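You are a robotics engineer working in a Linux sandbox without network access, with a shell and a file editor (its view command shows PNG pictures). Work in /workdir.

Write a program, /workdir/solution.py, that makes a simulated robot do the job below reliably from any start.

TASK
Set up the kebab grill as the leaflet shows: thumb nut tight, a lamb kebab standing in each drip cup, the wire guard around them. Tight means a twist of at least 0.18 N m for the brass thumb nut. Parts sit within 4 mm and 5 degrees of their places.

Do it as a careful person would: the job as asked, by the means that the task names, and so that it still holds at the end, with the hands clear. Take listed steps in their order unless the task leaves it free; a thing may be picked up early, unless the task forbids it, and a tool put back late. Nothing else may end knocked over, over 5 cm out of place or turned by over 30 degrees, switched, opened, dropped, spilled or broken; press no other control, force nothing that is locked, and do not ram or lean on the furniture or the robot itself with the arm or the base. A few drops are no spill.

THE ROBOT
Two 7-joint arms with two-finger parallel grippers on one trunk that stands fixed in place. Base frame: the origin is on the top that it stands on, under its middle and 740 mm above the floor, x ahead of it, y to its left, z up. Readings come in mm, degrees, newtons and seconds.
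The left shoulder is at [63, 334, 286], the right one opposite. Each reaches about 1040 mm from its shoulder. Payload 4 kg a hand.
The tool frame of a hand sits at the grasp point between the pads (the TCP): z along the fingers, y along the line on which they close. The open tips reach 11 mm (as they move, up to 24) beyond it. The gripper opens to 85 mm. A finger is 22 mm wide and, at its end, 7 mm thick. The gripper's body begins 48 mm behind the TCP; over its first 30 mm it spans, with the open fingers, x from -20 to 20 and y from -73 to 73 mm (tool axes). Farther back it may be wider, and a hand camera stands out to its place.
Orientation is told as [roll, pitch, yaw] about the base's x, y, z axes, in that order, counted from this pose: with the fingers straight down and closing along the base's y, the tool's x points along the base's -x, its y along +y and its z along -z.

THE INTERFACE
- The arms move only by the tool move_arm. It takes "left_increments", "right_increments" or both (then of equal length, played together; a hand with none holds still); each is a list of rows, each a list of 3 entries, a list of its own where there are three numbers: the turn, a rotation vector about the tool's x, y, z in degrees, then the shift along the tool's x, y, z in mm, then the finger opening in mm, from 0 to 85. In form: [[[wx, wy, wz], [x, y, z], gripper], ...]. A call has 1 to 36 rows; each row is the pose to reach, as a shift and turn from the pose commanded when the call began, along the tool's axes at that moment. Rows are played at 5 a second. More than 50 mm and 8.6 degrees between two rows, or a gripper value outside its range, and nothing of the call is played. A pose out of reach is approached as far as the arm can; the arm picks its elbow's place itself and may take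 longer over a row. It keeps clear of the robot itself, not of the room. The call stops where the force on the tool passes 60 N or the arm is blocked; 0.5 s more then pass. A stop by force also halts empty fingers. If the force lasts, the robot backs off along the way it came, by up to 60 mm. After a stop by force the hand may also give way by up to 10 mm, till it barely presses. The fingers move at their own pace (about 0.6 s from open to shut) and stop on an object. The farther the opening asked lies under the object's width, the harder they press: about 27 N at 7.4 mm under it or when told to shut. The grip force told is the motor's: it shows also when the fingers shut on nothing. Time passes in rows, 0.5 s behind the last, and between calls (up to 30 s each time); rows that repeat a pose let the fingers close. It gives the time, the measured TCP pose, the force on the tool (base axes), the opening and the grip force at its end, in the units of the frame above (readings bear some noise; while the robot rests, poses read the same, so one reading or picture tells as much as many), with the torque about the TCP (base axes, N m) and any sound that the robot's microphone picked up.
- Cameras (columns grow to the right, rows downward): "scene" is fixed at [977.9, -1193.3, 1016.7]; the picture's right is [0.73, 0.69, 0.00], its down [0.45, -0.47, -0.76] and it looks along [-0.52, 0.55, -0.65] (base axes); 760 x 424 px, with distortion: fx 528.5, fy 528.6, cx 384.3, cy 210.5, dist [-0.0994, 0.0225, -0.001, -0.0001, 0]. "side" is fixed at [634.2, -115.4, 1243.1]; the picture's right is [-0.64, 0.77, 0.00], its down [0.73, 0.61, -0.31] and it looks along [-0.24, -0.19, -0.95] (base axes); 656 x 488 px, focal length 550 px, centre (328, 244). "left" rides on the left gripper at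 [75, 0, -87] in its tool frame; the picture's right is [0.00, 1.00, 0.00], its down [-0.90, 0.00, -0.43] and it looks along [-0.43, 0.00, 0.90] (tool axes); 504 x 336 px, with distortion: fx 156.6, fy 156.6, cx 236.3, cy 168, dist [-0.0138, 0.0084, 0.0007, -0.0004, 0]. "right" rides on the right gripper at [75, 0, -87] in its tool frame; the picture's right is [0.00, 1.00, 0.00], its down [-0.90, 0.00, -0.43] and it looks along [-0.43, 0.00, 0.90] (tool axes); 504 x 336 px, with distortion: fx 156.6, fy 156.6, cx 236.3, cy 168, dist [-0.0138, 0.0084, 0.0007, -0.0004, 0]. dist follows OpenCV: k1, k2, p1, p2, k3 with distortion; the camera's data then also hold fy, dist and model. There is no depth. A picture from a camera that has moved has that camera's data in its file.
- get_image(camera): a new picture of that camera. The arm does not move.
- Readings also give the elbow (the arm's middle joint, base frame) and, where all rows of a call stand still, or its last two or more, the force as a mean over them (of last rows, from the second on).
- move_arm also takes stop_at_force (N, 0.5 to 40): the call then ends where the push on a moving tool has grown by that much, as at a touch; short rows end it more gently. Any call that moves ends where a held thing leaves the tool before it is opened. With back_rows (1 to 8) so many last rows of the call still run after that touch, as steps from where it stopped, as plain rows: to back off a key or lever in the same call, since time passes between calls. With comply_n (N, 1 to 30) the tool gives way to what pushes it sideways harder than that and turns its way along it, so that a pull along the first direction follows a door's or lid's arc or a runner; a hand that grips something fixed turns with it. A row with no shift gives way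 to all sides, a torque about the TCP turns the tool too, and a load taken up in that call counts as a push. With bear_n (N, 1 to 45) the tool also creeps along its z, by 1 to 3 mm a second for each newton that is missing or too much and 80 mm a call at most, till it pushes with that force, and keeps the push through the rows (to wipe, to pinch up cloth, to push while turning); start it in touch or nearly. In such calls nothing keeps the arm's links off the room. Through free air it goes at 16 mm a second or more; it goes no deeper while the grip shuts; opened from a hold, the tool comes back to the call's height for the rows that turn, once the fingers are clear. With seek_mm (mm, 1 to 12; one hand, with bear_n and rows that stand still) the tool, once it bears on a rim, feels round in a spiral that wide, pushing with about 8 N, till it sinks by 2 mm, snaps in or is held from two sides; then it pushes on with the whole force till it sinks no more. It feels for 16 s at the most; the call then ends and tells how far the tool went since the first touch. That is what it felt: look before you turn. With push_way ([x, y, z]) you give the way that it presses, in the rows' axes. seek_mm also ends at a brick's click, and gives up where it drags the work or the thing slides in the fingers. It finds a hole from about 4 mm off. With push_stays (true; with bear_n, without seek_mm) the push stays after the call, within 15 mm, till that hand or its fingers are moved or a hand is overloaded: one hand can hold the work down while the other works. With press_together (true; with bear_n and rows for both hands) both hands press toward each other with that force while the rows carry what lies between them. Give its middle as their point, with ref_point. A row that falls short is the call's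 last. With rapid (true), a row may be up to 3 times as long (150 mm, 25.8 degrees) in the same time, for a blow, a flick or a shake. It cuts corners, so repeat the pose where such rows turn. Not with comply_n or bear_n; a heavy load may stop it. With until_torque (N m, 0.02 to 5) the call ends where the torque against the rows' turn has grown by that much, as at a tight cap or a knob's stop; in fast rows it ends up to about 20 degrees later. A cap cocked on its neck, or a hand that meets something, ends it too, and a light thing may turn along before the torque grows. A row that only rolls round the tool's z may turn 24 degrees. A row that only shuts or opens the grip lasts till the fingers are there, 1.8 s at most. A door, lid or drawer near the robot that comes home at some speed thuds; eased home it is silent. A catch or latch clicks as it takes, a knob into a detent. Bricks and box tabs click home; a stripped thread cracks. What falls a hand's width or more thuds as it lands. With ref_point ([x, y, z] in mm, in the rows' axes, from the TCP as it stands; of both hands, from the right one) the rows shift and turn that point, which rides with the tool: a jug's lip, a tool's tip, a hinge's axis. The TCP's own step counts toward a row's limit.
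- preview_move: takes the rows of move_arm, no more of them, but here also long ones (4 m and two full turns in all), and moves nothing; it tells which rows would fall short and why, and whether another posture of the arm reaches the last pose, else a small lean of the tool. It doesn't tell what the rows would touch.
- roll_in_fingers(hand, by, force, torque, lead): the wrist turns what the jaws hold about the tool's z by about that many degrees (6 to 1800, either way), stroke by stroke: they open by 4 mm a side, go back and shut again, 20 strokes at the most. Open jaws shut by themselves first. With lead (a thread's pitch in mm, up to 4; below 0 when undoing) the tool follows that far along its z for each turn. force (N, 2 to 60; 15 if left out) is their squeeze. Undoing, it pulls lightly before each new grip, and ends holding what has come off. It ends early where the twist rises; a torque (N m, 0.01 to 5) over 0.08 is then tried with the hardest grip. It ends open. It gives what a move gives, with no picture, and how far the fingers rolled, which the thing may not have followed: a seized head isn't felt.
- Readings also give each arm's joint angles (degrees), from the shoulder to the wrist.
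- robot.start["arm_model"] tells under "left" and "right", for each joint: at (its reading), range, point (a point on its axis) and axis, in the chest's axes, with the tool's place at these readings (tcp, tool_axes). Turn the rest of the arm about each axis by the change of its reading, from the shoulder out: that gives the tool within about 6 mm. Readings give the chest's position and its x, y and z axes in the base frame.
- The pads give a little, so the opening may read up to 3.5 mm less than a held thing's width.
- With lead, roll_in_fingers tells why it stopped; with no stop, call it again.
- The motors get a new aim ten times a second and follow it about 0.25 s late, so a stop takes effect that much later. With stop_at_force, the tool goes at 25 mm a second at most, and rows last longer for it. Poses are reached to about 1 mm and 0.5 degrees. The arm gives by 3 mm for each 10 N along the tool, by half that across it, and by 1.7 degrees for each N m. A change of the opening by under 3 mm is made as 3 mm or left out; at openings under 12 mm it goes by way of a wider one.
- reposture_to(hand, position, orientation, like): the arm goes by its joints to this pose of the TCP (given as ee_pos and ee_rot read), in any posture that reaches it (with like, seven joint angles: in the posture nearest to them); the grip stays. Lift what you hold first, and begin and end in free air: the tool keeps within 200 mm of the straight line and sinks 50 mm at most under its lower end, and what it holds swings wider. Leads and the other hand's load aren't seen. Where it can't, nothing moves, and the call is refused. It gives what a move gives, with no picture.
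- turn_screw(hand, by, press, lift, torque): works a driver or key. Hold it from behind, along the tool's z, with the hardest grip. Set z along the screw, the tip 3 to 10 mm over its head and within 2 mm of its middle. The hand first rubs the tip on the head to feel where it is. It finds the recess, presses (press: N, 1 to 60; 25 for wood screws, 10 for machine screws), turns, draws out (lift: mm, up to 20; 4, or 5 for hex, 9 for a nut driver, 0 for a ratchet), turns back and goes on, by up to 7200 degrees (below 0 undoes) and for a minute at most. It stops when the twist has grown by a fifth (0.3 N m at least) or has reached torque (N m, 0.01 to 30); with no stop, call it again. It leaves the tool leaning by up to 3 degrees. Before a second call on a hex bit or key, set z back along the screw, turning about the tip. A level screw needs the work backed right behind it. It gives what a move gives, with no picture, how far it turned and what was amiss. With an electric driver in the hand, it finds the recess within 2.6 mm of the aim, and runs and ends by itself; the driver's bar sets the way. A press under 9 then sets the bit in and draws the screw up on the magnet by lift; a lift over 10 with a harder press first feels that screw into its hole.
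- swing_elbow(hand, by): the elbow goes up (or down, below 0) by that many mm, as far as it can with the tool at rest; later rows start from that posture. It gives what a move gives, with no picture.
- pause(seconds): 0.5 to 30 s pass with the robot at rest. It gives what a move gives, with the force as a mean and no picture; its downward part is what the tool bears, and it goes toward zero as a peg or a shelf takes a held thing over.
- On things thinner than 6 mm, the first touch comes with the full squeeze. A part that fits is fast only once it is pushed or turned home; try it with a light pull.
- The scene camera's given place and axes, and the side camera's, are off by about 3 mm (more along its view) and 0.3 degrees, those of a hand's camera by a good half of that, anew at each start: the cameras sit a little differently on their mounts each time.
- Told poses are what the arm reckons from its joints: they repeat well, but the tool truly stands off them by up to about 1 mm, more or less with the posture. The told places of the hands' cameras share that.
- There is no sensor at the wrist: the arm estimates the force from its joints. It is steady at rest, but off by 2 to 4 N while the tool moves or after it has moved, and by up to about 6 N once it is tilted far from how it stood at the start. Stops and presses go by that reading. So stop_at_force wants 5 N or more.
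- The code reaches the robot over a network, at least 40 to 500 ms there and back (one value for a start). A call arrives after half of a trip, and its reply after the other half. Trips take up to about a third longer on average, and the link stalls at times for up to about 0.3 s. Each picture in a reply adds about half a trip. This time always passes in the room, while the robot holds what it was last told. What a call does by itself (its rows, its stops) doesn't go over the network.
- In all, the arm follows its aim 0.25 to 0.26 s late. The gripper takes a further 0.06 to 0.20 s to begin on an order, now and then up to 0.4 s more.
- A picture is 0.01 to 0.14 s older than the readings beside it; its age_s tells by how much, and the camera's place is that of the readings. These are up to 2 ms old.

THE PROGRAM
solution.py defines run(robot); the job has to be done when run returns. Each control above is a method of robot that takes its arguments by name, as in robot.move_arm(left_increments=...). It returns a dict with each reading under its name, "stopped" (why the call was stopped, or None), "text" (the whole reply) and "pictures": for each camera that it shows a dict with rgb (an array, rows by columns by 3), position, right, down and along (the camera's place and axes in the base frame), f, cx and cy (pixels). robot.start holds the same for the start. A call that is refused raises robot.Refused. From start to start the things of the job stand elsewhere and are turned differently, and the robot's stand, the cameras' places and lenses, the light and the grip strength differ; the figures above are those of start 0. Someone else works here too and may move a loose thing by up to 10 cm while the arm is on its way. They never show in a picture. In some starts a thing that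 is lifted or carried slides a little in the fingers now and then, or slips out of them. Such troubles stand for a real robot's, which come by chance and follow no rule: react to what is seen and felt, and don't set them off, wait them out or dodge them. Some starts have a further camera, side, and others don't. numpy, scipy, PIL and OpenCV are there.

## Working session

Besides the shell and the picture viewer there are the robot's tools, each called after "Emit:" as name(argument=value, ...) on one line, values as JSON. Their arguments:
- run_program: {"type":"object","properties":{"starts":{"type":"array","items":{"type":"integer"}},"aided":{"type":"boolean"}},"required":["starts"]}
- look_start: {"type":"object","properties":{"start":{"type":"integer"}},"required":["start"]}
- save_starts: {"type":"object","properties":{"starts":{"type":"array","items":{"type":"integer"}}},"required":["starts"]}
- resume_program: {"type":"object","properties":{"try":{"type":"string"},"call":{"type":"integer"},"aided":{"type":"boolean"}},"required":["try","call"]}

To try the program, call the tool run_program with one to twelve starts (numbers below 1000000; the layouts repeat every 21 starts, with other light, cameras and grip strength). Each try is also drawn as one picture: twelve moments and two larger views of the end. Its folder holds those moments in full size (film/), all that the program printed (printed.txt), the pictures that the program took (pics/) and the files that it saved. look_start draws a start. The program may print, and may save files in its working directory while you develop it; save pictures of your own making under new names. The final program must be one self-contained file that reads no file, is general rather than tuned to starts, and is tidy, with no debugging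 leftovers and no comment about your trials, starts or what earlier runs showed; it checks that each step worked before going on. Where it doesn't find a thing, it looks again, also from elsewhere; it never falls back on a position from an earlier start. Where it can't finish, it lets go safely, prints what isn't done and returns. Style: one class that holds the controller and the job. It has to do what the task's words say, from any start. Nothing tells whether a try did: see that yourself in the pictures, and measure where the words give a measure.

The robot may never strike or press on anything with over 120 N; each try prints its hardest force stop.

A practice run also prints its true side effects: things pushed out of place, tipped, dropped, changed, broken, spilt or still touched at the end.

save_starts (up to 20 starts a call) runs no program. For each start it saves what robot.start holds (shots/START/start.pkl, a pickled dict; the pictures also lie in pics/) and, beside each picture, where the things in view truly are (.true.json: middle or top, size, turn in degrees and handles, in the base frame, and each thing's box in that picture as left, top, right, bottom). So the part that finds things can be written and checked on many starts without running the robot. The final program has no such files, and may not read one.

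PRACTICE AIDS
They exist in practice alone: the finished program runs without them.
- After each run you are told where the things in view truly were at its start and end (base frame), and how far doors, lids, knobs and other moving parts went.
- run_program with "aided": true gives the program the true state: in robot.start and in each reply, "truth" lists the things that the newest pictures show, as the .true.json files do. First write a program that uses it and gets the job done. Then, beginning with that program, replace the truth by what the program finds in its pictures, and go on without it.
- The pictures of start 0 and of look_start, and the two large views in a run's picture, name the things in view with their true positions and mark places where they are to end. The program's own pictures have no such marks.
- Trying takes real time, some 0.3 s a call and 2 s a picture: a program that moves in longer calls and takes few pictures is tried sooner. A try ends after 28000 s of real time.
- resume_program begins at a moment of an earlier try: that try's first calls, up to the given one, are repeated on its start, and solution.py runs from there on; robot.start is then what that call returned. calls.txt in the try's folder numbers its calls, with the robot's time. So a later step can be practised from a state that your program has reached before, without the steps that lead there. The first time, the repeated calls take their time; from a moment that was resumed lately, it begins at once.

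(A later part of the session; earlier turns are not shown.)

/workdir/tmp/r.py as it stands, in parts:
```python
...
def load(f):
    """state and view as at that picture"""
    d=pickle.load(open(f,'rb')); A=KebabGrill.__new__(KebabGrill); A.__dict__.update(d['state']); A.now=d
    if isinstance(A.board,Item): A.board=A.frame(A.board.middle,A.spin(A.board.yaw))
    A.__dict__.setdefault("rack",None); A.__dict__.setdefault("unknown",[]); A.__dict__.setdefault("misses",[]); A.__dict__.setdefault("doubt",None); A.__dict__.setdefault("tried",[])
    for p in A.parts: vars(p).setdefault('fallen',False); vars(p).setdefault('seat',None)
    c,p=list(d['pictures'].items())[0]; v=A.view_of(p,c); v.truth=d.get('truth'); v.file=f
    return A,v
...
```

Emit:
run_program(starts=[20,200,201,202,203,204,205,206,207,208,210,211])

```text
start 20: the program ran to its end; ended at 1284 s after 638 calls; force stops 0; side effects: none; picture: runs/050_start20/film.png
truly, at the start (base frame, mm): orange grill base middle [345.0, -300.0, 102.0], turned 90.0 degrees; ceramic ring middle [315.0, -479.0, 19.0], turned 90.0 degrees; glass tube middle [395.0, -691.0, 75.0], turned 132.0 degrees; tube cap middle [245.0, -565.0, 7.0], turned -53.0 degrees; drip cup middle [409.0, -779.0, 17.0], turned 130.0 degrees; lamb kebab middle [483.0, -129.0, 100.0], turned 90.0 degrees; drip cup middle [537.0, -637.0, 18.0], turned 81.0 degrees; lamb kebab middle [423.0, -132.0, 100.0], turned 140.0 degrees; drip cup middle [475.0, -553.0, 27.0], turned 90.0 degrees; lamb kebab middle [363.0, -129.0, 100.0], turned -170.0 degrees; drip cup middle [537.0, -347.0, 17.0], turned 70.0 degrees; lamb kebab middle [307.0, -133.0, 100.0], turned -120.0 degrees; drip cup middle [231.0, -647.0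, 17.0], turned -68.0 degrees; lamb kebab middle [457.0, -81.0, 100.0], turned -70.0 degrees; drip cup middle [236.0, -762.0, 17.0], turned 175.0 degrees; lamb kebab middle [397.0, -77.0, 100.0], turned -20.0 degrees
truly, at the end (base frame, mm): orange grill base middle [345.0, -300.0, 102.0], turned 90.0 degrees; ceramic ring middle [345.0, -301.0, 56.0], turned 88.0 degrees; glass tube middle [345.0, -302.0, 123.0], turned 125.0 degrees; tube cap middle [345.0, -301.0, 189.0], turned 26.0 degrees; drip cup middle [284.0, -330.0, 65.0], turned -29.0 degrees; lamb kebab middle [392.0, -354.0, 148.0], turned 130.0 degrees; drip cup middle [413.0, -301.0, 65.0], turned 60.0 degrees; lamb kebab middle [332.0, -372.0, 148.0], turned 36.0 degrees; drip cup middle [329.0, -233.0, 65.0], turned 170.0 degrees; lamb kebab middle [414.0, -296.0, 148.0], turned 110.0 degrees; drip cup middle [388.0, -247.0, 65.0], turned 21.0 degrees; lamb kebab middle [332.0, -237.0, 148.0], turned 115.0 degrees; drip cup middle [331.0, -367.0, 65.0], turned -118.0 degrees; lamb kebab middle [391.0, -248.0, 148.0], turned -179.0 degrees; drip cup middle [387.0, -353.0, 65.0], turned -69.0 degrees; lamb kebab middle [287.0, -270.0, 148.0], turned -60.0 degrees

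start 200: the program ran to its end; ended at 1352 s after 664 calls; force stops 0; side effects: none; picture: runs/050_start200/film.png
truly, at the start (base frame, mm): orange grill base middle [245.0, 200.0, 102.0], turned 90.0 degrees; ceramic ring middle [144.0, 7.0, 9.0], turned 175.0 degrees; glass tube middle [283.0, -202.0, 75.0], turned -21.0 degrees; tube cap middle [220.0, -72.0, 17.0], turned -120.0 degrees; drip cup middle [437.0, -199.0, 18.0], turned -56.0 degrees; lamb kebab middle [383.0, 371.0, 100.0], turned 90.0 degrees; drip cup middle [396.0, -297.0, 17.0], turned -101.0 degrees; lamb kebab middle [323.0, 368.0, 100.0], turned 140.0 degrees; drip cup middle [434.0, -93.0, 22.0], turned -129.0 degrees; lamb kebab middle [263.0, 371.0, 100.0], turned -170.0 degrees; drip cup middle [434.0, 11.0, 22.0], turned 102.0 degrees; lamb kebab middle [207.0, 367.0, 100.0], turned -120.0 degrees; drip cup middle [226.0, -274.0, 17.0], turned -166.0 degrees; lamb kebab middle [357.0, 419.0, 100.0], turned -70.0 degrees; drip cup middle [145.0, -259.0, 17.0], turned -6.0 degrees; lamb kebab middle [297.0, 423.0, 100.0], turned -20.0 degrees
truly, at the end (base frame, mm): orange grill base middle [245.0, 200.0, 102.0], turned 90.0 degrees; ceramic ring middle [245.0, 199.0, 56.0], turned 115.0 degrees; glass tube middle [244.0, 200.0, 123.0], turned -151.0 degrees; tube cap middle [244.0, 200.0, 189.0], turned -49.0 degrees; drip cup middle [288.0, 252.0, 65.0], turned -101.0 degrees; lamb kebab middle [311.0, 203.0, 148.0], turned 58.0 degrees; drip cup middle [184.0, 229.0, 65.0], turned 40.0 degrees; lamb kebab middle [285.0, 254.0, 148.0], turned 92.0 degrees; drip cup middle [287.0, 147.0, 65.0], turned -22.0 degrees; lamb kebab middle [284.0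, 147.0, 148.0], turned -140.0 degrees; drip cup middle [231.0, 266.0, 65.0], turned -90.0 degrees; lamb kebab middle [180.0, 226.0, 148.0], turned -171.0 degrees; drip cup middle [184.0, 170.0, 65.0], turned 55.0 degrees; lamb kebab middle [234.0, 132.0, 148.0], turned 99.0 degrees; drip cup middle [231.0, 133.0, 65.0], turned -93.0 degrees; lamb kebab middle [188.0, 174.0, 148.0], turned 120.0 degrees

start 201: the program ran to its end; ended at 2050 s after 1083 calls; force stops 0; side effects: none; picture: runs/050_start201/film.png
truly, at the start (base frame, mm): orange grill base middle [245.0, 600.0, 102.0], turned 90.0 degrees; ceramic ring middle [215.0, 421.0, 19.0], turned 90.0 degrees; glass tube middle [242.0, 56.0, 22.0], turned 180.0 degrees; tube cap middle [176.0, 334.0, 17.0], turned -160.0 degrees; drip cup middle [351.0, 197.0, 27.0], turned 145.0 degrees; lamb kebab middle [383.0, 771.0, 100.0], turned 90.0 degrees; drip cup middle [375.0, 273.0, 27.0], turned 90.0 degrees; lamb kebab middle [323.0, 768.0, 100.0], turned 140.0 degrees; drip cup middle [375.0, 347.0, 27.0], turned 90.0 degrees; lamb kebab middle [263.0, 771.0, 100.0], turned -170.0 degrees; drip cup middle [437.0, 369.0, 18.0], turned -15.0 degrees; lamb kebab middle [207.0, 767.0, 100.0], turned -120.0 degrees; drip cup middle [328.0, 127.0, 17.0], turned -170.0 degrees; lamb kebab middle [357.0, 819.0, 100.0], turned -70.0 degrees; drip cup middle [295.0, 273.0, 27.0], turned 90.0 degrees; lamb kebab middle [297.0, 823.0, 100.0], turned -20.0 degrees
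truly, at the end (base frame, mm): orange grill base middle [245.0, 600.0, 102.0], turned 90.0 degrees; ceramic ring middle [246.0, 600.0, 56.0], turned 51.0 degrees; glass tube middle [247.0, 601.0, 123.0], turned 115.0 degrees; tube cap middle [246.0, 601.0, 189.0], turned 100.0 degrees; drip cup middle [185.0, 630.0, 65.0], turned -32.0 degrees; lamb kebab middle [309.0, 603.0, 148.0], turned 110.0 degrees; drip cup middle [288.0, 654.0, 65.0], turned 168.0 degrees; lamb kebab middle [234.0, 668.0, 148.0], turned 180.0 degrees; drip cup middle [314.0, 601.0, 65.0], turned 100.0 degrees; lamb kebab middle [289.0, 649.0, 148.0], turned -160.0 degrees; drip cup middle [230.0, 666.0, 65.0], turned 111.0 degrees; lamb kebab middle [231.0, 534.0, 148.0], turned -70.0 degrees; drip cup middle [184.0, 572.0, 65.0], turned 60.0 degrees; lamb kebab middle [187.0, 571.0, 148.0], turned -40.0 degrees; drip cup middle [231.0, 534.0, 65.0], turned 89.0 degrees; lamb kebab middle [181.0, 628.0, 148.0], turned -151.0 degrees

start 202: the program ran to its end; ended at 1202 s after 636 calls; force stops 0; side effects: none; picture: runs/050_start202/film.png
truly, at the start (base frame, mm): orange grill base middle [345.0, -300.0, 102.0], turned 90.0 degrees; ceramic ring middle [315.0, -479.0, 19.0], turned 90.0 degrees; glass tube middle [362.0, -693.0, 75.0], turned -137.0 degrees; tube cap middle [279.0, -550.0, 17.0], turned 163.0 degrees; drip cup middle [233.0, -630.0, 17.0], turned 138.0 degrees; lamb kebab middle [483.0, -129.0, 100.0], turned 90.0 degrees; drip cup middle [443.0, -627.0, 27.0], turned -139.0 degrees; lamb kebab middle [423.0, -132.0, 100.0], turned 140.0 degrees; drip cup middle [509.0, -557.0, 27.0], turned -88.0 degrees; lamb kebab middle [363.0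, -129.0, 100.0], turned -170.0 degrees; drip cup middle [533.0, -486.0, 22.0], turned -129.0 degrees; lamb kebab middle [307.0, -133.0, 100.0], turned -120.0 degrees; drip cup middle [477.0, -728.0, 27.0], turned 1.0 degrees; lamb kebab middle [457.0, -81.0, 100.0], turned -70.0 degrees; drip cup middle [327.0, -781.0, 17.0], turned 70.0 degrees; lamb kebab middle [397.0, -77.0, 100.0], turned -20.0 degrees
truly, at the end (base frame, mm): orange grill base middle [345.0, -300.0, 102.0], turned 90.0 degrees; ceramic ring middle [345.0, -301.0, 56.0], turned 111.0 degrees; glass tube middle [345.0, -300.0, 123.0], turned 164.0 degrees; tube cap middle [345.0, -300.0, 189.0], turned -107.0 degrees; drip cup middle [388.0, -246.0, 65.0], turned 156.0 degrees; lamb kebab middle [391.0, -247.0, 148.0], turned 21.0 degrees; drip cup middle [414.0, -300.0, 65.0], turned -100.0 degrees; lamb kebab middle [383.0, -352.0, 148.0], turned 130.0 degrees; drip cup middle [330.0, -233.0, 65.0], turned 10.0 degrees; lamb kebab middle [411.0, -303.0, 148.0], turned -91.0 degrees; drip cup middle [284.0, -329.0, 65.0], turned -90.0 degrees; lamb kebab middle [288.0, -331.0, 148.0], turned -130.0 degrees; drip cup middle [330.0, -367.0, 65.0], turned 41.0 degrees; lamb kebab middle [330.0, -362.0, 148.0], turned 121.0 degrees; drip cup middle [388.0, -353.0, 65.0], turned 9.0 degrees; lamb kebab middle [281.0, -266.0, 148.0], turned -170.0 degrees

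start 203: the program ran to its end; ended at 1333 s after 669 calls; force stops 0; side effects: none; picture: runs/050_start203/film.png
truly, at the start (base frame, mm): orange grill base middle [295.0, -250.0, 102.0], turned 90.0 degrees; ceramic ring middle [265.0, -429.0, 19.0], turned 90.0 degrees; glass tube middle [422.0, -798.0, 23.0], turned 0.0 degrees; tube cap middle [207.0, -545.0, 12.0], turned -163.0 degrees; drip cup middle [299.0, -618.0, 27.0], turned -87.0 degrees; lamb kebab middle [434.0, -84.0, 100.0], turned 87.0 degrees; drip cup middle [396.0, -571.0, 27.0], turned 179.0 degrees; lamb kebab middle [374.0, -83.0, 100.0], turned 137.0 degrees; drip cup middle [425.0, -503.0, 27.0], turned 90.0 degrees; lamb kebab middle [314.0, -78.0, 100.0], turned -173.0 degrees; drip cup middle [486.0, -428.0, 18.0], turned -16.0 degrees; lamb kebab middle [258.0, -79.0, 100.0], turned -123.0 degrees; drip cup middle [232.0, -737.0, 17.0], turned 126.0 degrees; lamb kebab middle [410.0, -34.0, 100.0], turned -73.0 degrees; drip cup middle [487.0, -622.0, 18.0], turned 3.0 degrees; lamb kebab middle [351.0, -28.0, 100.0], turned -23.0 degrees
truly, at the end (base frame, mm): orange grill base middle [295.0, -250.0, 102.0], turned 90.0 degrees; ceramic ring middle [296.0, -250.0, 56.0], turned 120.0 degrees; glass tube middle [296.0, -249.0, 123.0], turned -45.0 degrees; tube cap middle [295.0, -249.0, 189.0], turned -63.0 degrees; drip cup middle [338.0, -196.0, 65.0], turned 82.0 degrees; lamb kebab middle [339.0, -195.0, 148.0], turned 98.0 degrees; drip cup middle [233.0, -221.0, 65.0], turned 30.0 degrees; lamb kebab middle [281.0, -187.0, 148.0], turned -32.0 degrees; drip cup middle [280.0, -183.0, 65.0], turned 170.0 degrees; lamb kebab middle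 [364.0, -254.0, 148.0], turned -92.0 degrees; drip cup middle [363.0, -249.0, 65.0], turned -23.0 degrees; lamb kebab middle [238.0, -277.0, 148.0], turned -122.0 degrees; drip cup middle [338.0, -303.0, 65.0], turned -119.0 degrees; lamb kebab middle [335.0, -300.0, 148.0], turned 158.0 degrees; drip cup middle [281.0, -316.0, 65.0], turned -75.0 degrees; lamb kebab middle [234.0, -225.0, 148.0], turned -22.0 degrees

start 204: the program ran to its end; ended at 1276 s after 626 calls; force stops 0; side effects: none; picture: runs/050_start204/film.png
truly, at the start (base frame, mm): orange grill base middle [345.0, -300.0, 102.0], turned 90.0 degrees; ceramic ring middle [242.0, -487.0, 9.0], turned -2.0 degrees; glass tube middle [294.0, -673.0, 75.0], turned -25.0 degrees; tube cap middle [315.0, -553.0, 17.0], turned 90.0 degrees; drip cup middle [534.0, -685.0, 22.0], turned -137.0 degrees; lamb kebab middle [483.0, -129.0, 100.0], turned 90.0 degrees; drip cup middle [296.0, -781.0, 17.0], turned -27.0 degrees; lamb kebab middle [423.0, -132.0, 100.0], turned 140.0 degrees; drip cup middle [475.0, -553.0, 27.0], turned 90.0 degrees; lamb kebab middle [363.0, -129.0, 100.0], turned -170.0 degrees; drip cup middle [544.0, -498.0, 17.0], turned -19.0 degrees; lamb kebab middle [307.0, -133.0, 100.0], turned -120.0 degrees; drip cup middle [410.0, -635.0, 27.0], turned -150.0 degrees; lamb kebab middle [457.0, -81.0, 100.0], turned -70.0 degrees; drip cup middle [406.0, -793.0, 17.0], turned 145.0 degrees; lamb kebab middle [397.0, -77.0, 100.0], turned -20.0 degrees
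truly, at the end (base frame, mm): orange grill base middle [345.0, -300.0, 102.0], turned 90.0 degrees; ceramic ring middle [344.0, -300.0, 56.0], turned -51.0 degrees; glass tube middle [344.0, -301.0, 123.0], turned -75.0 degrees; tube cap middle [344.0, -300.0, 189.0], turned -166.0 degrees; drip cup middle [330.0, -234.0, 65.0], turned 132.0 degrees; lamb kebab middle [386.0, -349.0, 148.0], turned 81.0 degrees; drip cup middle [412.0, -300.0, 65.0], turned 61.0 degrees; lamb kebab middle [383.0, -245.0, 148.0], turned -180.0 degrees; drip cup middle [387.0, -247.0, 65.0], turned -161.0 degrees; lamb kebab middle [409.0, -302.0, 148.0], turned -91.0 degrees; drip cup middle [387.0, -353.0, 65.0], turned 50.0 degrees; lamb kebab middle [280.0, -268.0, 148.0], turned 150.0 degrees; drip cup middle [283.0, -271.0, 65.0], turned -71.0 degrees; lamb kebab middle [331.0, -233.0, 148.0], turned -97.0 degrees; drip cup middle [284.0, -330.0, 65.0], turned -5.0 degrees; lamb kebab middle [281.0, -334.0, 148.0], turned -90.0 degrees

start 205: the program ran to its end; ended at 1507 s after 701 calls; force stops 0; side effects: none; picture: runs/050_start205/film.png
truly, at the start (base frame, mm): orange grill base middle [245.0, 600.0, 102.0], turned 90.0 degrees; ceramic ring middle [215.0, 421.0, 19.0], turned 90.0 degrees; glass tube middle [215.0, 199.0, 75.0], turned 90.0 degrees; tube cap middle [155.0, 350.0, 12.0], turned 79.0 degrees; drip cup middle [391.0, 161.0, 27.0], turned -108.0 degrees; lamb kebab middle [383.0, 771.0, 100.0], turned 90.0 degrees; drip cup middle [143.0, 196.0, 17.0], turned 180.0 degrees; lamb kebab middle [323.0, 768.0, 100.0], turned 140.0 degrees; drip cup middle [385.0, 303.0, 27.0], turned 92.0 degrees; lamb kebab middle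 [263.0, 771.0, 100.0], turned -170.0 degrees; drip cup middle [435.0, 637.0, 17.0], turned 153.0 degrees; lamb kebab middle [207.0, 767.0, 100.0], turned -120.0 degrees; drip cup middle [187.0, 126.0, 17.0], turned 158.0 degrees; lamb kebab middle [357.0, 819.0, 100.0], turned -70.0 degrees; drip cup middle [271.0, 121.0, 17.0], turned -57.0 degrees; lamb kebab middle [297.0, 823.0, 100.0], turned -20.0 degrees
truly, at the end (base frame, mm): orange grill base middle [245.0, 600.0, 102.0], turned 90.0 degrees; ceramic ring middle [245.0, 600.0, 56.0], turned 51.0 degrees; glass tube middle [245.0, 599.0, 123.0], turned -67.0 degrees; tube cap middle [245.0, 600.0, 189.0], turned 149.0 degrees; drip cup middle [183.0, 571.0, 65.0], turned 62.0 degrees; lamb kebab middle [309.0, 601.0, 148.0], turned 110.0 degrees; drip cup middle [229.0, 666.0, 65.0], turned 31.0 degrees; lamb kebab middle [233.0, 669.0, 148.0], turned 180.0 degrees; drip cup middle [313.0, 599.0, 65.0], turned -178.0 degrees; lamb kebab middle [290.0, 651.0, 148.0], turned -40.0 degrees; drip cup middle [184.0, 630.0, 65.0], turned -51.0 degrees; lamb kebab middle [229.0, 533.0, 148.0], turned -50.0 degrees; drip cup middle [287.0, 654.0, 65.0], turned 163.0 degrees; lamb kebab middle [184.0, 635.0, 148.0], turned 50.0 degrees; drip cup middle [230.0, 533.0, 65.0], turned -111.0 degrees; lamb kebab middle [182.0, 575.0, 148.0], turned 0.0 degrees

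start 206: the program ran to its end; ended at 1235 s after 638 calls; force stops 0; side effects: none; picture: runs/050_start206/film.png
truly, at the start (base frame, mm): orange grill base middle [244.0, -309.0, 102.0], turned 91.0 degrees; ceramic ring middle [157.0, -502.0, 15.0], turned -176.0 degrees; glass tube middle [149.0, -752.0, 65.0], turned -150.0 degrees; tube cap middle [156.0, -570.0, 12.0], turned -179.0 degrees; drip cup middle [409.0, -725.0, 27.0], turned -179.0 degrees; lamb kebab middle [383.0, -129.0, 100.0], turned 90.0 degrees; drip cup middle [272.0, -777.0, 17.0], turned -110.0 degrees; lamb kebab middle [323.0, -132.0, 100.0], turned 140.0 degrees; drip cup middle [433.0, -559.0, 22.0], turned -18.0 degrees; lamb kebab middle [263.0, -129.0, 100.0], turned -170.0 degrees; drip cup middle [433.0, -483.0, 22.0], turned -7.0 degrees; lamb kebab middle [207.0, -133.0, 100.0], turned -120.0 degrees; drip cup middle [362.0, -652.0, 27.0], turned -6.0 degrees; lamb kebab middle [357.0, -81.0, 100.0], turned -70.0 degrees; drip cup middle [153.0, -665.0, 18.0], turned 136.0 degrees; lamb kebab middle [297.0, -77.0, 100.0], turned -20.0 degrees
truly, at the end (base frame, mm): orange grill base middle [243.0, -309.0, 102.0], turned 91.0 degrees; ceramic ring middle [244.0, -309.0, 56.0], turned -155.0 degrees; glass tube middle [243.0, -309.0, 123.0], turned 151.0 degrees; tube cap middle [243.0, -309.0, 189.0], turned -158.0 degrees; drip cup middle [230.0, -376.0, 65.0], turned -137.0 degrees; lamb kebab middle [316.0, -306.0, 148.0], turned 90.0 degrees; drip cup middle [182.0, -280.0, 65.0], turned -10.0 degrees; lamb kebab middle [232.0, -382.0, 148.0], turned 42.0 degrees; drip cup middle [184.0, -339.0, 65.0], turned 76.0 degrees; lamb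 kebab middle [283.0, -257.0, 148.0], turned -149.0 degrees; drip cup middle [227.0, -243.0, 65.0], turned 51.0 degrees; lamb kebab middle [189.0, -337.0, 148.0], turned -150.0 degrees; drip cup middle [312.0, -308.0, 65.0], turned 63.0 degrees; lamb kebab middle [228.0, -244.0, 148.0], turned 51.0 degrees; drip cup middle [287.0, -362.0, 65.0], turned 129.0 degrees; lamb kebab middle [176.0, -280.0, 148.0], turned 41.0 degrees

start 207: the program ran to its end; ended at 1325 s after 640 calls; force stops 0; side effects: none; picture: runs/050_start207/film.png
truly, at the start (base frame, mm): orange grill base middle [245.0, -240.0, 102.0], turned 88.0 degrees; ceramic ring middle [224.0, -497.0, 19.0], turned -110.0 degrees; glass tube middle [67.0, -654.0, 22.0], turned 92.0 degrees; tube cap middle [142.0, -475.0, 7.0], turned 125.0 degrees; drip cup middle [281.0, -628.0, 27.0], turned 76.0 degrees; lamb kebab middle [383.0, -79.0, 100.0], turned 90.0 degrees; drip cup middle [357.0, -633.0, 27.0], turned 61.0 degrees; lamb kebab middle [323.0, -82.0, 100.0], turned 140.0 degrees; drip cup middle [375.0, -503.0, 27.0], turned 90.0 degrees; lamb kebab middle [263.0, -79.0, 100.0], turned -170.0 degrees; drip cup middle [450.0, -422.0, 17.0], turned -55.0 degrees; lamb kebab middle [207.0, -83.0, 100.0], turned -120.0 degrees; drip cup middle [257.0, -720.0, 17.0], turned 173.0 degrees; lamb kebab middle [357.0, -31.0, 100.0], turned -70.0 degrees; drip cup middle [355.0, -730.0, 17.0], turned 111.0 degrees; lamb kebab middle [297.0, -27.0, 100.0], turned -20.0 degrees
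truly, at the end (base frame, mm): orange grill base middle [245.0, -239.0, 102.0], turned 88.0 degrees; ceramic ring middle [244.0, -239.0, 56.0], turned -132.0 degrees; glass tube middle [245.0, -239.0, 123.0], turned -7.0 degrees; tube cap middle [245.0, -240.0, 189.0], turned -118.0 degrees; drip cup middle [286.0, -294.0, 65.0], turned 167.0 degrees; lamb kebab middle [289.0, -293.0, 148.0], turned 138.0 degrees; drip cup middle [182.0, -266.0, 65.0], turned -63.0 degrees; lamb kebab middle [315.0, -241.0, 148.0], turned -163.0 degrees; drip cup middle [233.0, -172.0, 65.0], turned -43.0 degrees; lamb kebab middle [286.0, -191.0, 148.0], turned -132.0 degrees; drip cup middle [290.0, -187.0, 65.0], turned -13.0 degrees; lamb kebab middle [230.0, -307.0, 148.0], turned -172.0 degrees; drip cup middle [226.0, -305.0, 65.0], turned -119.0 degrees; lamb kebab middle [231.0, -177.0, 148.0], turned -82.0 degrees; drip cup middle [185.0, -207.0, 65.0], turned -13.0 degrees; lamb kebab middle [181.0, -210.0, 148.0], turned 108.0 degrees

start 208: the program ran to its end; ended at 1422 s after 693 calls; force stops 0; side effects: none; picture: runs/050_start208/film.png
truly, at the start (base frame, mm): orange grill base middle [245.0, -250.0, 102.0], turned 90.0 degrees; ceramic ring middle [215.0, -429.0, 19.0], turned 90.0 degrees; glass tube middle [221.0, -678.0, 75.0], turned -169.0 degrees; tube cap middle [215.0, -503.0, 17.0], turned 90.0 degrees; drip cup middle [433.0, -599.0, 22.0], turned -108.0 degrees; lamb kebab middle [383.0, -79.0, 100.0], turned 90.0 degrees; drip cup middle [433.0, -700.0, 18.0], turned 5.0 degrees; lamb kebab middle [323.0, -82.0, 100.0], turned 140.0 degrees; drip cup middle [375.0, -503.0, 27.0], turned 90.0 degrees; lamb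 kebab middle [263.0, -79.0, 100.0], turned -170.0 degrees; drip cup middle [428.0, -340.0, 17.0], turned 107.0 degrees; lamb kebab middle [207.0, -83.0, 100.0], turned -120.0 degrees; drip cup middle [311.0, -611.0, 27.0], turned 74.0 degrees; lamb kebab middle [357.0, -31.0, 100.0], turned -70.0 degrees; drip cup middle [149.0, -695.0, 17.0], turned -120.0 degrees; lamb kebab middle [297.0, -27.0, 100.0], turned -20.0 degrees
truly, at the end (base frame, mm): orange grill base middle [245.0, -250.0, 102.0], turned 90.0 degrees; ceramic ring middle [244.0, -250.0, 56.0], turned 129.0 degrees; glass tube middle [244.0, -250.0, 123.0], turned 31.0 degrees; tube cap middle [244.0, -250.0, 189.0], turned 90.0 degrees; drip cup middle [184.0, -279.0, 65.0], turned -10.0 degrees; lamb kebab middle [284.0, -306.0, 148.0], turned 70.0 degrees; drip cup middle [288.0, -304.0, 65.0], turned -10.0 degrees; lamb kebab middle [290.0, -198.0, 148.0], turned -40.0 degrees; drip cup middle [231.0, -184.0, 65.0], turned -179.0 degrees; lamb kebab middle [315.0, -255.0, 148.0], turned 110.0 degrees; drip cup middle [288.0, -197.0, 65.0], turned 81.0 degrees; lamb kebab middle [180.0, -280.0, 148.0], turned -130.0 degrees; drip cup middle [184.0, -220.0, 65.0], turned -69.0 degrees; lamb kebab middle [229.0, -316.0, 148.0], turned 120.0 degrees; drip cup middle [314.0, -251.0, 65.0], turned -129.0 degrees; lamb kebab middle [232.0, -179.0, 148.0], turned 101.0 degrees

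start 210: the program ran to its end; ended at 1388 s after 697 calls; force stops 0; side effects: none; picture: runs/050_start210/film.png
truly, at the start (base frame, mm): orange grill base middle [245.0, -250.0, 102.0], turned 90.0 degrees; ceramic ring middle [215.0, -429.0, 19.0], turned 90.0 degrees; glass tube middle [215.0, -651.0, 75.0], turned 90.0 degrees; tube cap middle [141.0, -486.0, 7.0], turned -152.0 degrees; drip cup middle [381.0, -707.0, 18.0], turned 43.0 degrees; lamb kebab middle [383.0, -79.0, 100.0], turned 90.0 degrees; drip cup middle [418.0, -583.0, 27.0], turned -111.0 degrees; lamb kebab middle [323.0, -82.0, 100.0], turned 140.0 degrees; drip cup middle [375.0, -503.0, 27.0], turned 90.0 degrees; lamb kebab middle [263.0, -79.0, 100.0], turned -170.0 degrees; drip cup middle [455.0, -317.0, 17.0], turned -89.0 degrees; lamb kebab middle [207.0, -83.0, 100.0], turned -120.0 degrees; drip cup middle [298.0, -682.0, 27.0], turned -149.0 degrees; lamb kebab middle [357.0, -31.0, 100.0], turned -70.0 degrees; drip cup middle [131.0, -666.0, 17.0], turned -108.0 degrees; lamb kebab middle [297.0, -27.0, 100.0], turned -20.0 degrees
truly, at the end (base frame, mm): orange grill base middle [245.0, -250.0, 102.0], turned 90.0 degrees; ceramic ring middle [245.0, -250.0, 56.0], turned 161.0 degrees; glass tube middle [245.0, -251.0, 123.0], turned -3.0 degrees; tube cap middle [244.0, -250.0, 189.0], turned -32.0 degrees; drip cup middle [287.0, -303.0, 65.0], turned 111.0 degrees; lamb kebab middle [285.0, -200.0, 148.0], turned -109.0 degrees; drip cup middle [288.0, -197.0, 65.0], turned -72.0 degrees; lamb kebab middle [290.0, -304.0, 148.0], turned 116.0 degrees; drip cup middle [314.0, -251.0, 65.0], turned 139.0 degrees; lamb kebab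 middle [316.0, -251.0, 148.0], turned 111.0 degrees; drip cup middle [230.0, -183.0, 65.0], turned -2.0 degrees; lamb kebab middle [180.0, -282.0, 148.0], turned -130.0 degrees; drip cup middle [184.0, -220.0, 65.0], turned 71.0 degrees; lamb kebab middle [231.0, -186.0, 148.0], turned 40.0 degrees; drip cup middle [183.0, -279.0, 65.0], turned -158.0 degrees; lamb kebab middle [182.0, -217.0, 148.0], turned -20.0 degrees

start 211: the program ran to its end; ended at 1271 s after 675 calls; force stops 0; side effects: none; picture: runs/050_start211/film.png
truly, at the start (base frame, mm): orange grill base middle [295.0, -300.0, 102.0], turned 90.0 degrees; ceramic ring middle [194.0, -484.0, 9.0], turned -20.0 degrees; glass tube middle [186.0, -611.0, 65.0], turned 93.0 degrees; tube cap middle [282.0, -503.0, 17.0], turned 93.0 degrees; drip cup middle [400.0, -792.0, 17.0], turned 35.0 degrees; lamb kebab middle [433.0, -129.0, 100.0], turned 90.0 degrees; drip cup middle [463.0, -644.0, 27.0], turned -145.0 degrees; lamb kebab middle [373.0, -132.0, 100.0], turned 140.0 degrees; drip cup middle [425.0, -553.0, 27.0], turned 90.0 degrees; lamb kebab middle [313.0, -129.0, 100.0], turned -170.0 degrees; drip cup middle [487.0, -486.0, 18.0], turned 163.0 degrees; lamb kebab middle [257.0, -133.0, 100.0], turned -120.0 degrees; drip cup middle [296.0, -703.0, 27.0], turned 84.0 degrees; lamb kebab middle [407.0, -81.0, 100.0], turned -70.0 degrees; drip cup middle [246.0, -794.0, 17.0], turned -96.0 degrees; lamb kebab middle [347.0, -77.0, 100.0], turned -20.0 degrees
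truly, at the end (base frame, mm): orange grill base middle [295.0, -300.0, 102.0], turned 90.0 degrees; ceramic ring middle [296.0, -300.0, 56.0], turned -80.0 degrees; glass tube middle [295.0, -301.0, 123.0], turned -47.0 degrees; tube cap middle [295.0, -300.0, 189.0], turned -148.0 degrees; drip cup middle [233.0, -330.0, 65.0], turned -151.0 degrees; lamb kebab middle [343.0, -244.0, 148.0], turned 41.0 degrees; drip cup middle [338.0, -353.0, 65.0], turned -154.0 degrees; lamb kebab middle [342.0, -352.0, 148.0], turned 120.0 degrees; drip cup middle [362.0, -299.0, 65.0], turned 178.0 degrees; lamb kebab middle [360.0, -301.0, 148.0], turned -90.0 degrees; drip cup middle [281.0, -233.0, 65.0], turned -130.0 degrees; lamb kebab middle [233.0, -276.0, 148.0], turned -70.0 degrees; drip cup middle [234.0, -270.0, 65.0], turned -36.0 degrees; lamb kebab middle [278.0, -231.0, 148.0], turned -99.0 degrees; drip cup middle [280.0, -367.0, 65.0], turned -48.0 degrees; lamb kebab middle [232.0, -330.0, 148.0], turned -90.0 degrees
```

```bash
cd /workdir; ls runs/050_start20 runs/050_start20/film; ls runs/050_start20/pics | tail -4; for d in runs/050_*; do echo $d "$(cat $d/printed.txt | head -3)" roll:$(grep -c roll_in $d/calls.txt) pics:$(ls $d/pics/*.png | wc -l); done; cd tmp; cat > t47.py <<'EOF'
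import glob,cv2,numpy as np
ims=[]
for d in sorted(glob.glob('/workdir/runs/050_*')):
    f=sorted(glob.glob(d+'/pics/*.png'),key=lambda s:int(s.split('/')[-1].split('_')[0]))[-1]
    im=cv2.imread(f); im=cv2.resize(im,(504,336)); cv2.putText(im,d.split('start')[-1],(5,20),0,.7,(0,255,255),2); ims.append(im)
cv2.imwrite('a.png',np.vstack([np.hstack(ims[i:i+3]) for i in range(0,12,3)]))
ims=[]
for d in sorted(glob.glob('/workdir/runs/050_*')):
    f=sorted(glob.glob(d+'/film/*'))[-1]
    im=cv2.imread(f); im=cv2.resize(im,(640,357)); cv2.putText(im,d.split('start')[-1]+' '+f.split('/')[-1],(5,20),0,.7,(0,255,255),2); ims.append(im)
cv2.imwrite('b.png',np.vstack([np.hstack(ims[i:i+3]) for i in range(0,12,3)]))
EOF
python t47.py
```

```text
runs/050_start20:
calls.txt
film
film.png
pics
printed.txt
solution.py

runs/050_start20/film:
00_0s.png
01_39s.png
02_76s.png
03_101s.png
04_157s.png
05_224s.png
06_314s.png
07_587s.png
08_810s.png
09_949s.png
10_1110s.png
11_1284s.png
677_right.json
677_right.png
690_right.json
690_right.png
runs/050_start20  roll:4 pics:142
runs/050_start200  roll:4 pics:141
runs/050_start201  roll:4 pics:290
runs/050_start202  roll:4 pics:149
runs/050_start203  roll:4 pics:144
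runs/050_start204  roll:4 pics:143
runs/050_start205  roll:4 pics:157
runs/050_start206  roll:4 pics:136
runs/050_start207  roll:4 pics:133
runs/050_start208  roll:4 pics:151
runs/050_start210  roll:4 pics:154
runs/050_start211  roll:4 pics:156
```

View /workdir/tmp/a.png

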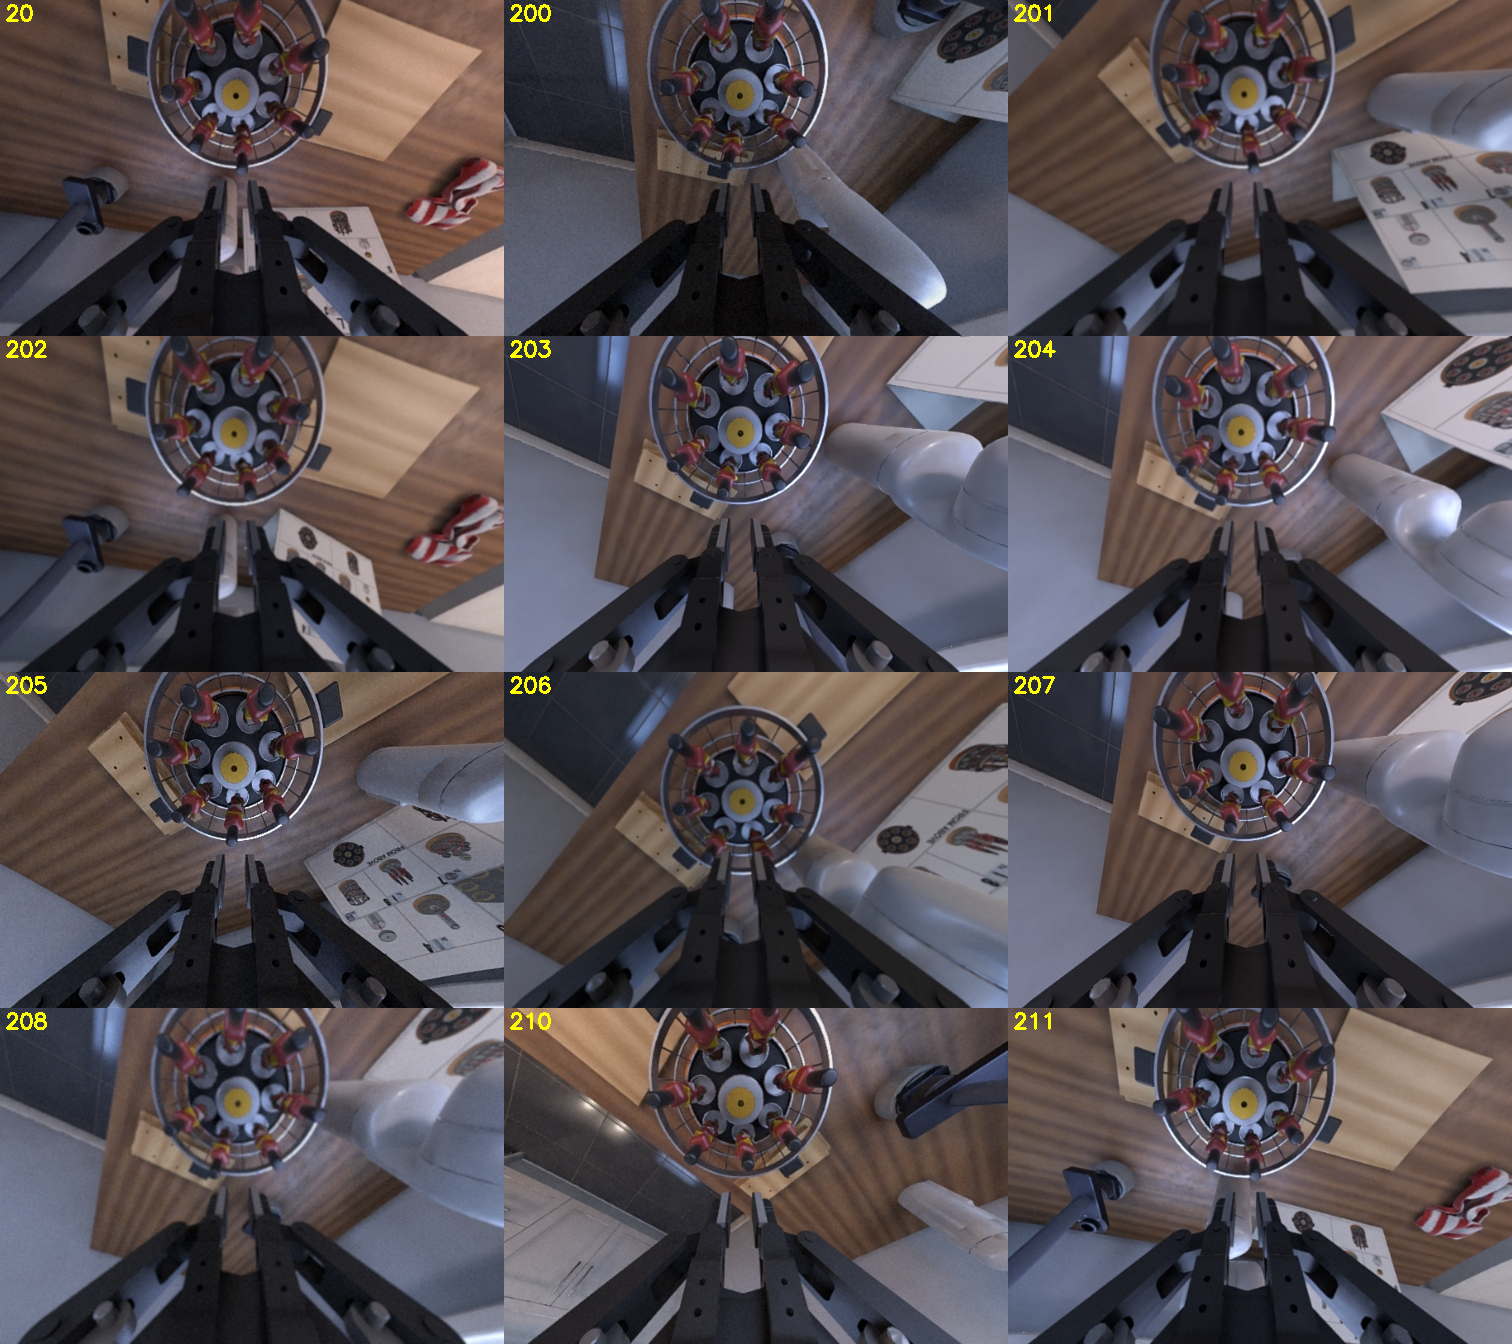

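View /workdir/tmp/b.png

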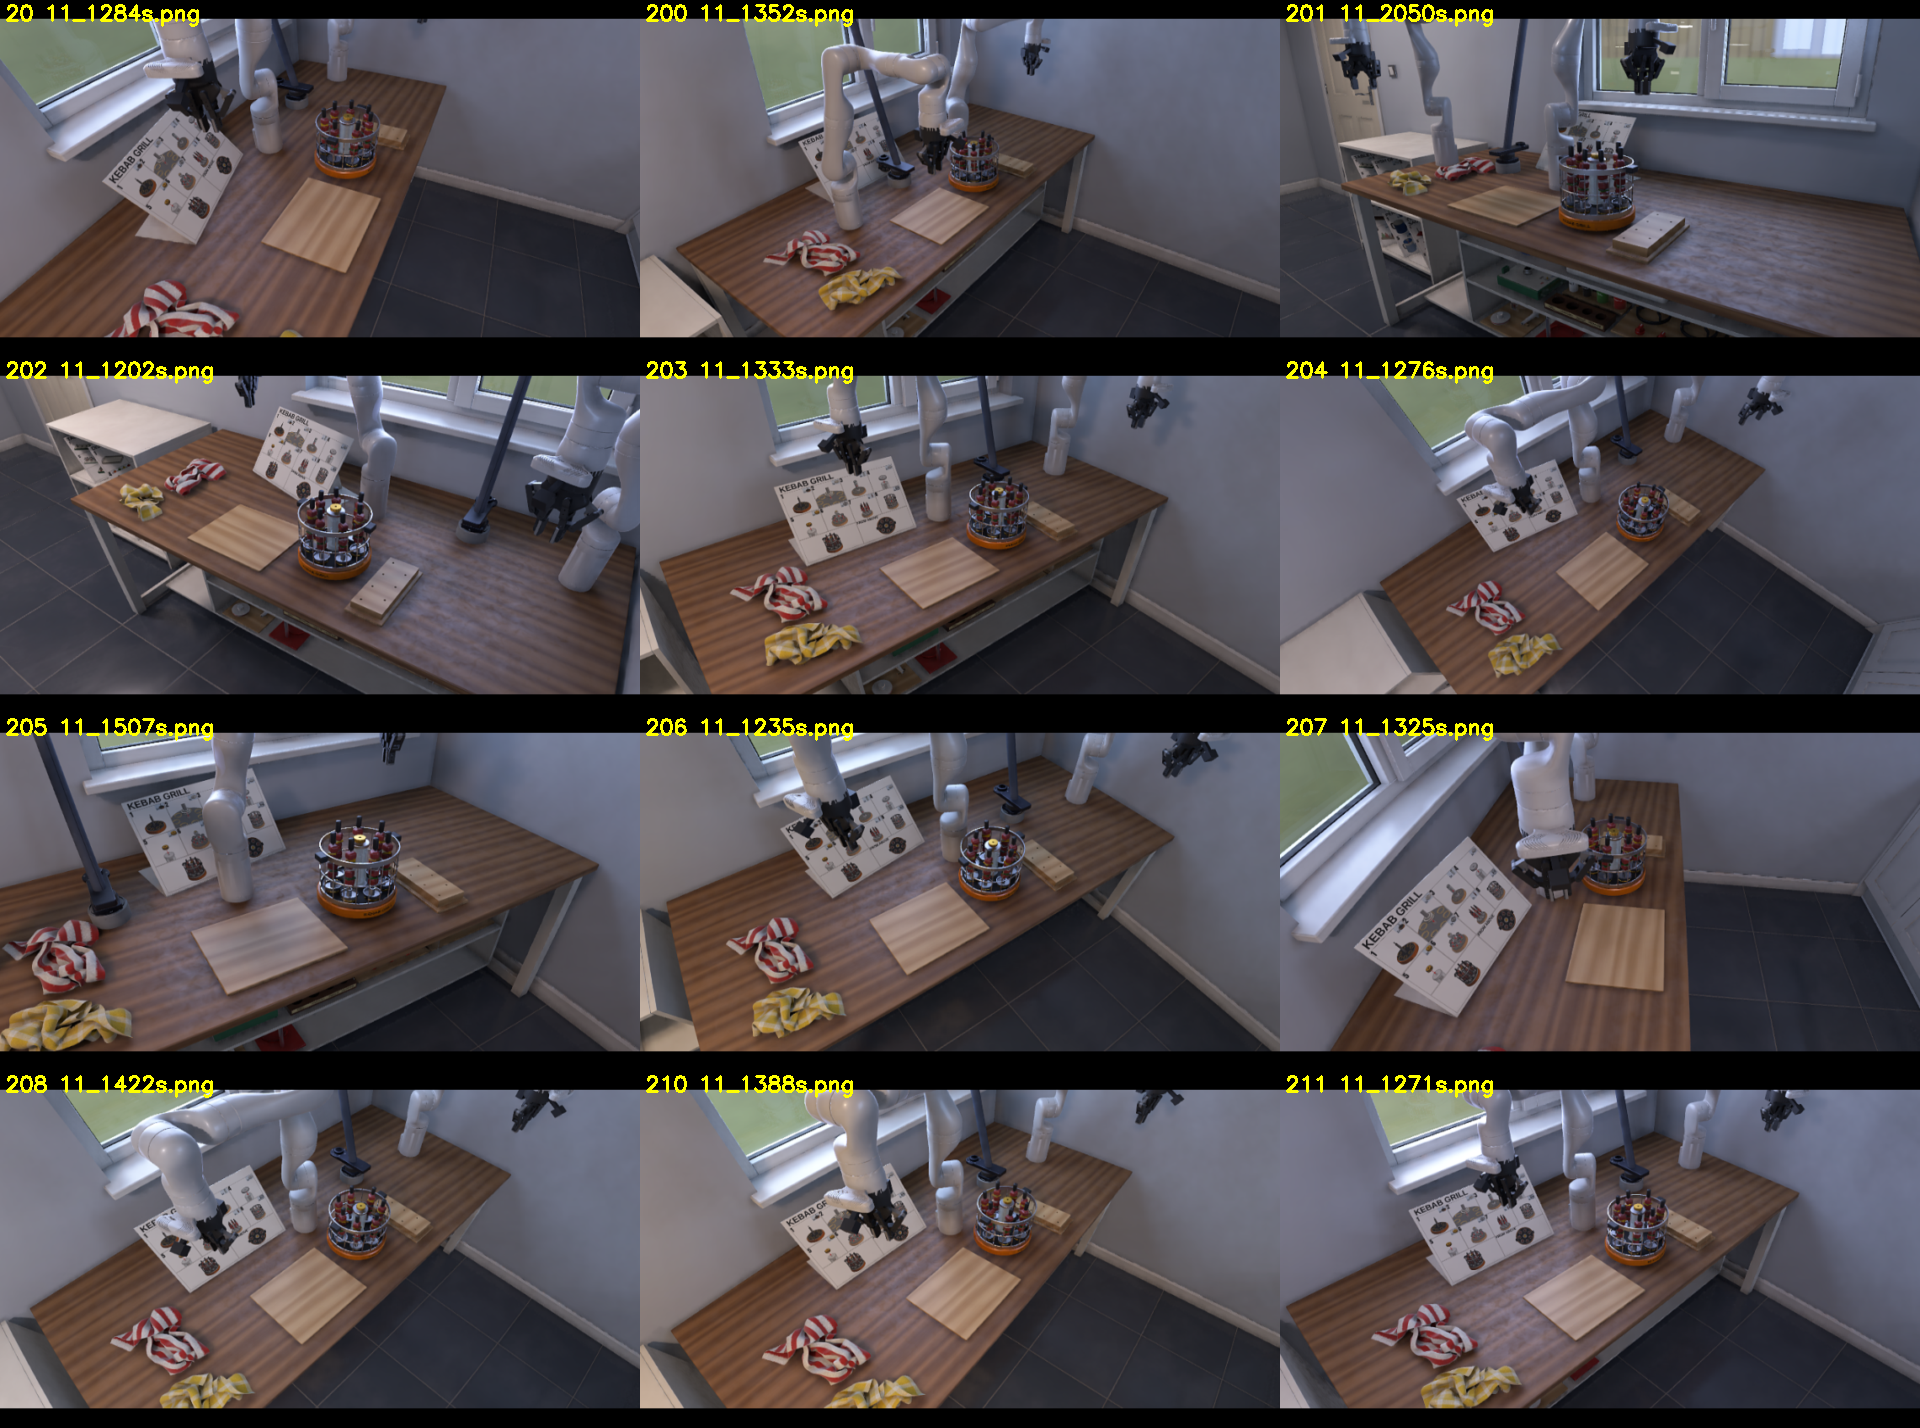

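```bash
cd /workdir; cmp solution.py runs/050_start20/solution.py && echo same; cat runs/050_start20/pics/690_right.json | head -30; cd tmp; cat > t48.py <<'EOF'
import glob,json,numpy as np
for d in sorted(glob.glob('/workdir/runs/050_*')):
    fs=sorted(glob.glob(d+'/pics/*.json'),key=lambda s:int(s.split('/')[-1].split('_')[0]))
    P=[]
    for f in fs:
        j=json.load(open(f)); n=f.split('/')[-1][:-5]
        if n.endswith(('left','right')) and not n.startswith('000'): P.append((n,np.array(j['position'])))
    runs=[];cur=[]
    for i,(n,p) in enumerate(P):
        if 325<p[2]<352: cur.append((i,n,p))
        else:
            if len(cur)>=3: runs.append(cur)
            cur=[]
    print(d[-9:],len(P),[(r[0][0],r[0][1],len(r),np.mean([x[2][:2] for x in r],0).round().tolist()) for r in runs if r[0][0]>22])
EOF
python t48.py
```

```text
same
{"position": [364.7, -296.0, 388.0], "right": [0.2606, -0.9655, 0.0021], "down": [-0.8319, -0.2234, 0.508], "along": [-0.49, -0.1341, -0.8614], "f": 156.6, "cx": 236.3, "cy": 168.0, "fy": 156.6, "dist": [-0.0138, 0.0084, 0.0007, -0.0004, 0], "model": "radial", "age_s": 0.03}0_start20 138 [(32, '129_right', 4, [407.0, -691.0]), (125, '646_right', 4, [328.0, -303.0])]
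_start200 137 [(43, '247_right', 4, [407.0, -298.0]), (127, '673_left', 4, [257.0, 198.0])]
_start201 286 [(90, '496_left', 4, [313.0, 824.0]), (101, '532_left', 8, [285.0, 686.0]), (115, '575_left', 4, [327.0, 429.0]), (152, '718_left', 4, [222.0, 596.0]), (174, '796_left', 5, [290.0, 367.0]), (190, '843_left', 4, [280.0, 900.0]), (200, '864_left', 4, [325.0, 600.0]), (206, '877_left', 5, [227.0, 727.0]), (215, '897_left', 4, [288.0, -2.0]), (245, '998_left', 4, [-4.0, 899.0]), (253, '1018_left', 4, [-6.0, 602.0]), (263, '1061_left', 4, [331.0, 429.0])]
_start202 145 [(57, '301_right', 5, [337.0, -690.0]), (130, '644_right', 4, [326.0, -302.0])]
_start203 140 [(42, '207_right', 4, [199.0, -622.0]), (129, '684_right', 4, [316.0, -256.0])]
_start204 139 [(64, '361_right', 4, [294.0, -782.0]), (129, '639_right', 4, [349.0, -303.0])]
_start205 153 [(30, '136_right', 3, [196.0, 326.0]), (39, '180_left', 4, [122.0, 730.0]), (61, '319_left', 4, [402.0, 161.0]), (141, '706_left', 4, [227.0, 600.0])]
_start206 132 [(121, '644_right', 4, [244.0, -310.0])]
_start207 129 [(120, '654_left', 4, [248.0, -228.0])]
_start208 147 [(57, '296_right', 4, [306.0, -470.0]), (138, '707_right', 4, [244.0, -241.0])]
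_start210 150 [(32, '127_right', 4, [210.0, -650.0]), (73, '414_right', 4, [143.0, -666.0]), (100, '533_right', 4, [333.0, -84.0]), (141, '712_right', 4, [243.0, -240.0])]
_start211 152 [(43, '223_right', 4, [412.0, -638.0]), (52, '255_right', 4, [393.0, -629.0]), (131, '655_right', 3, [387.0, -178.0]), (137, '679_right', 4, [281.0, -304.0])]
```

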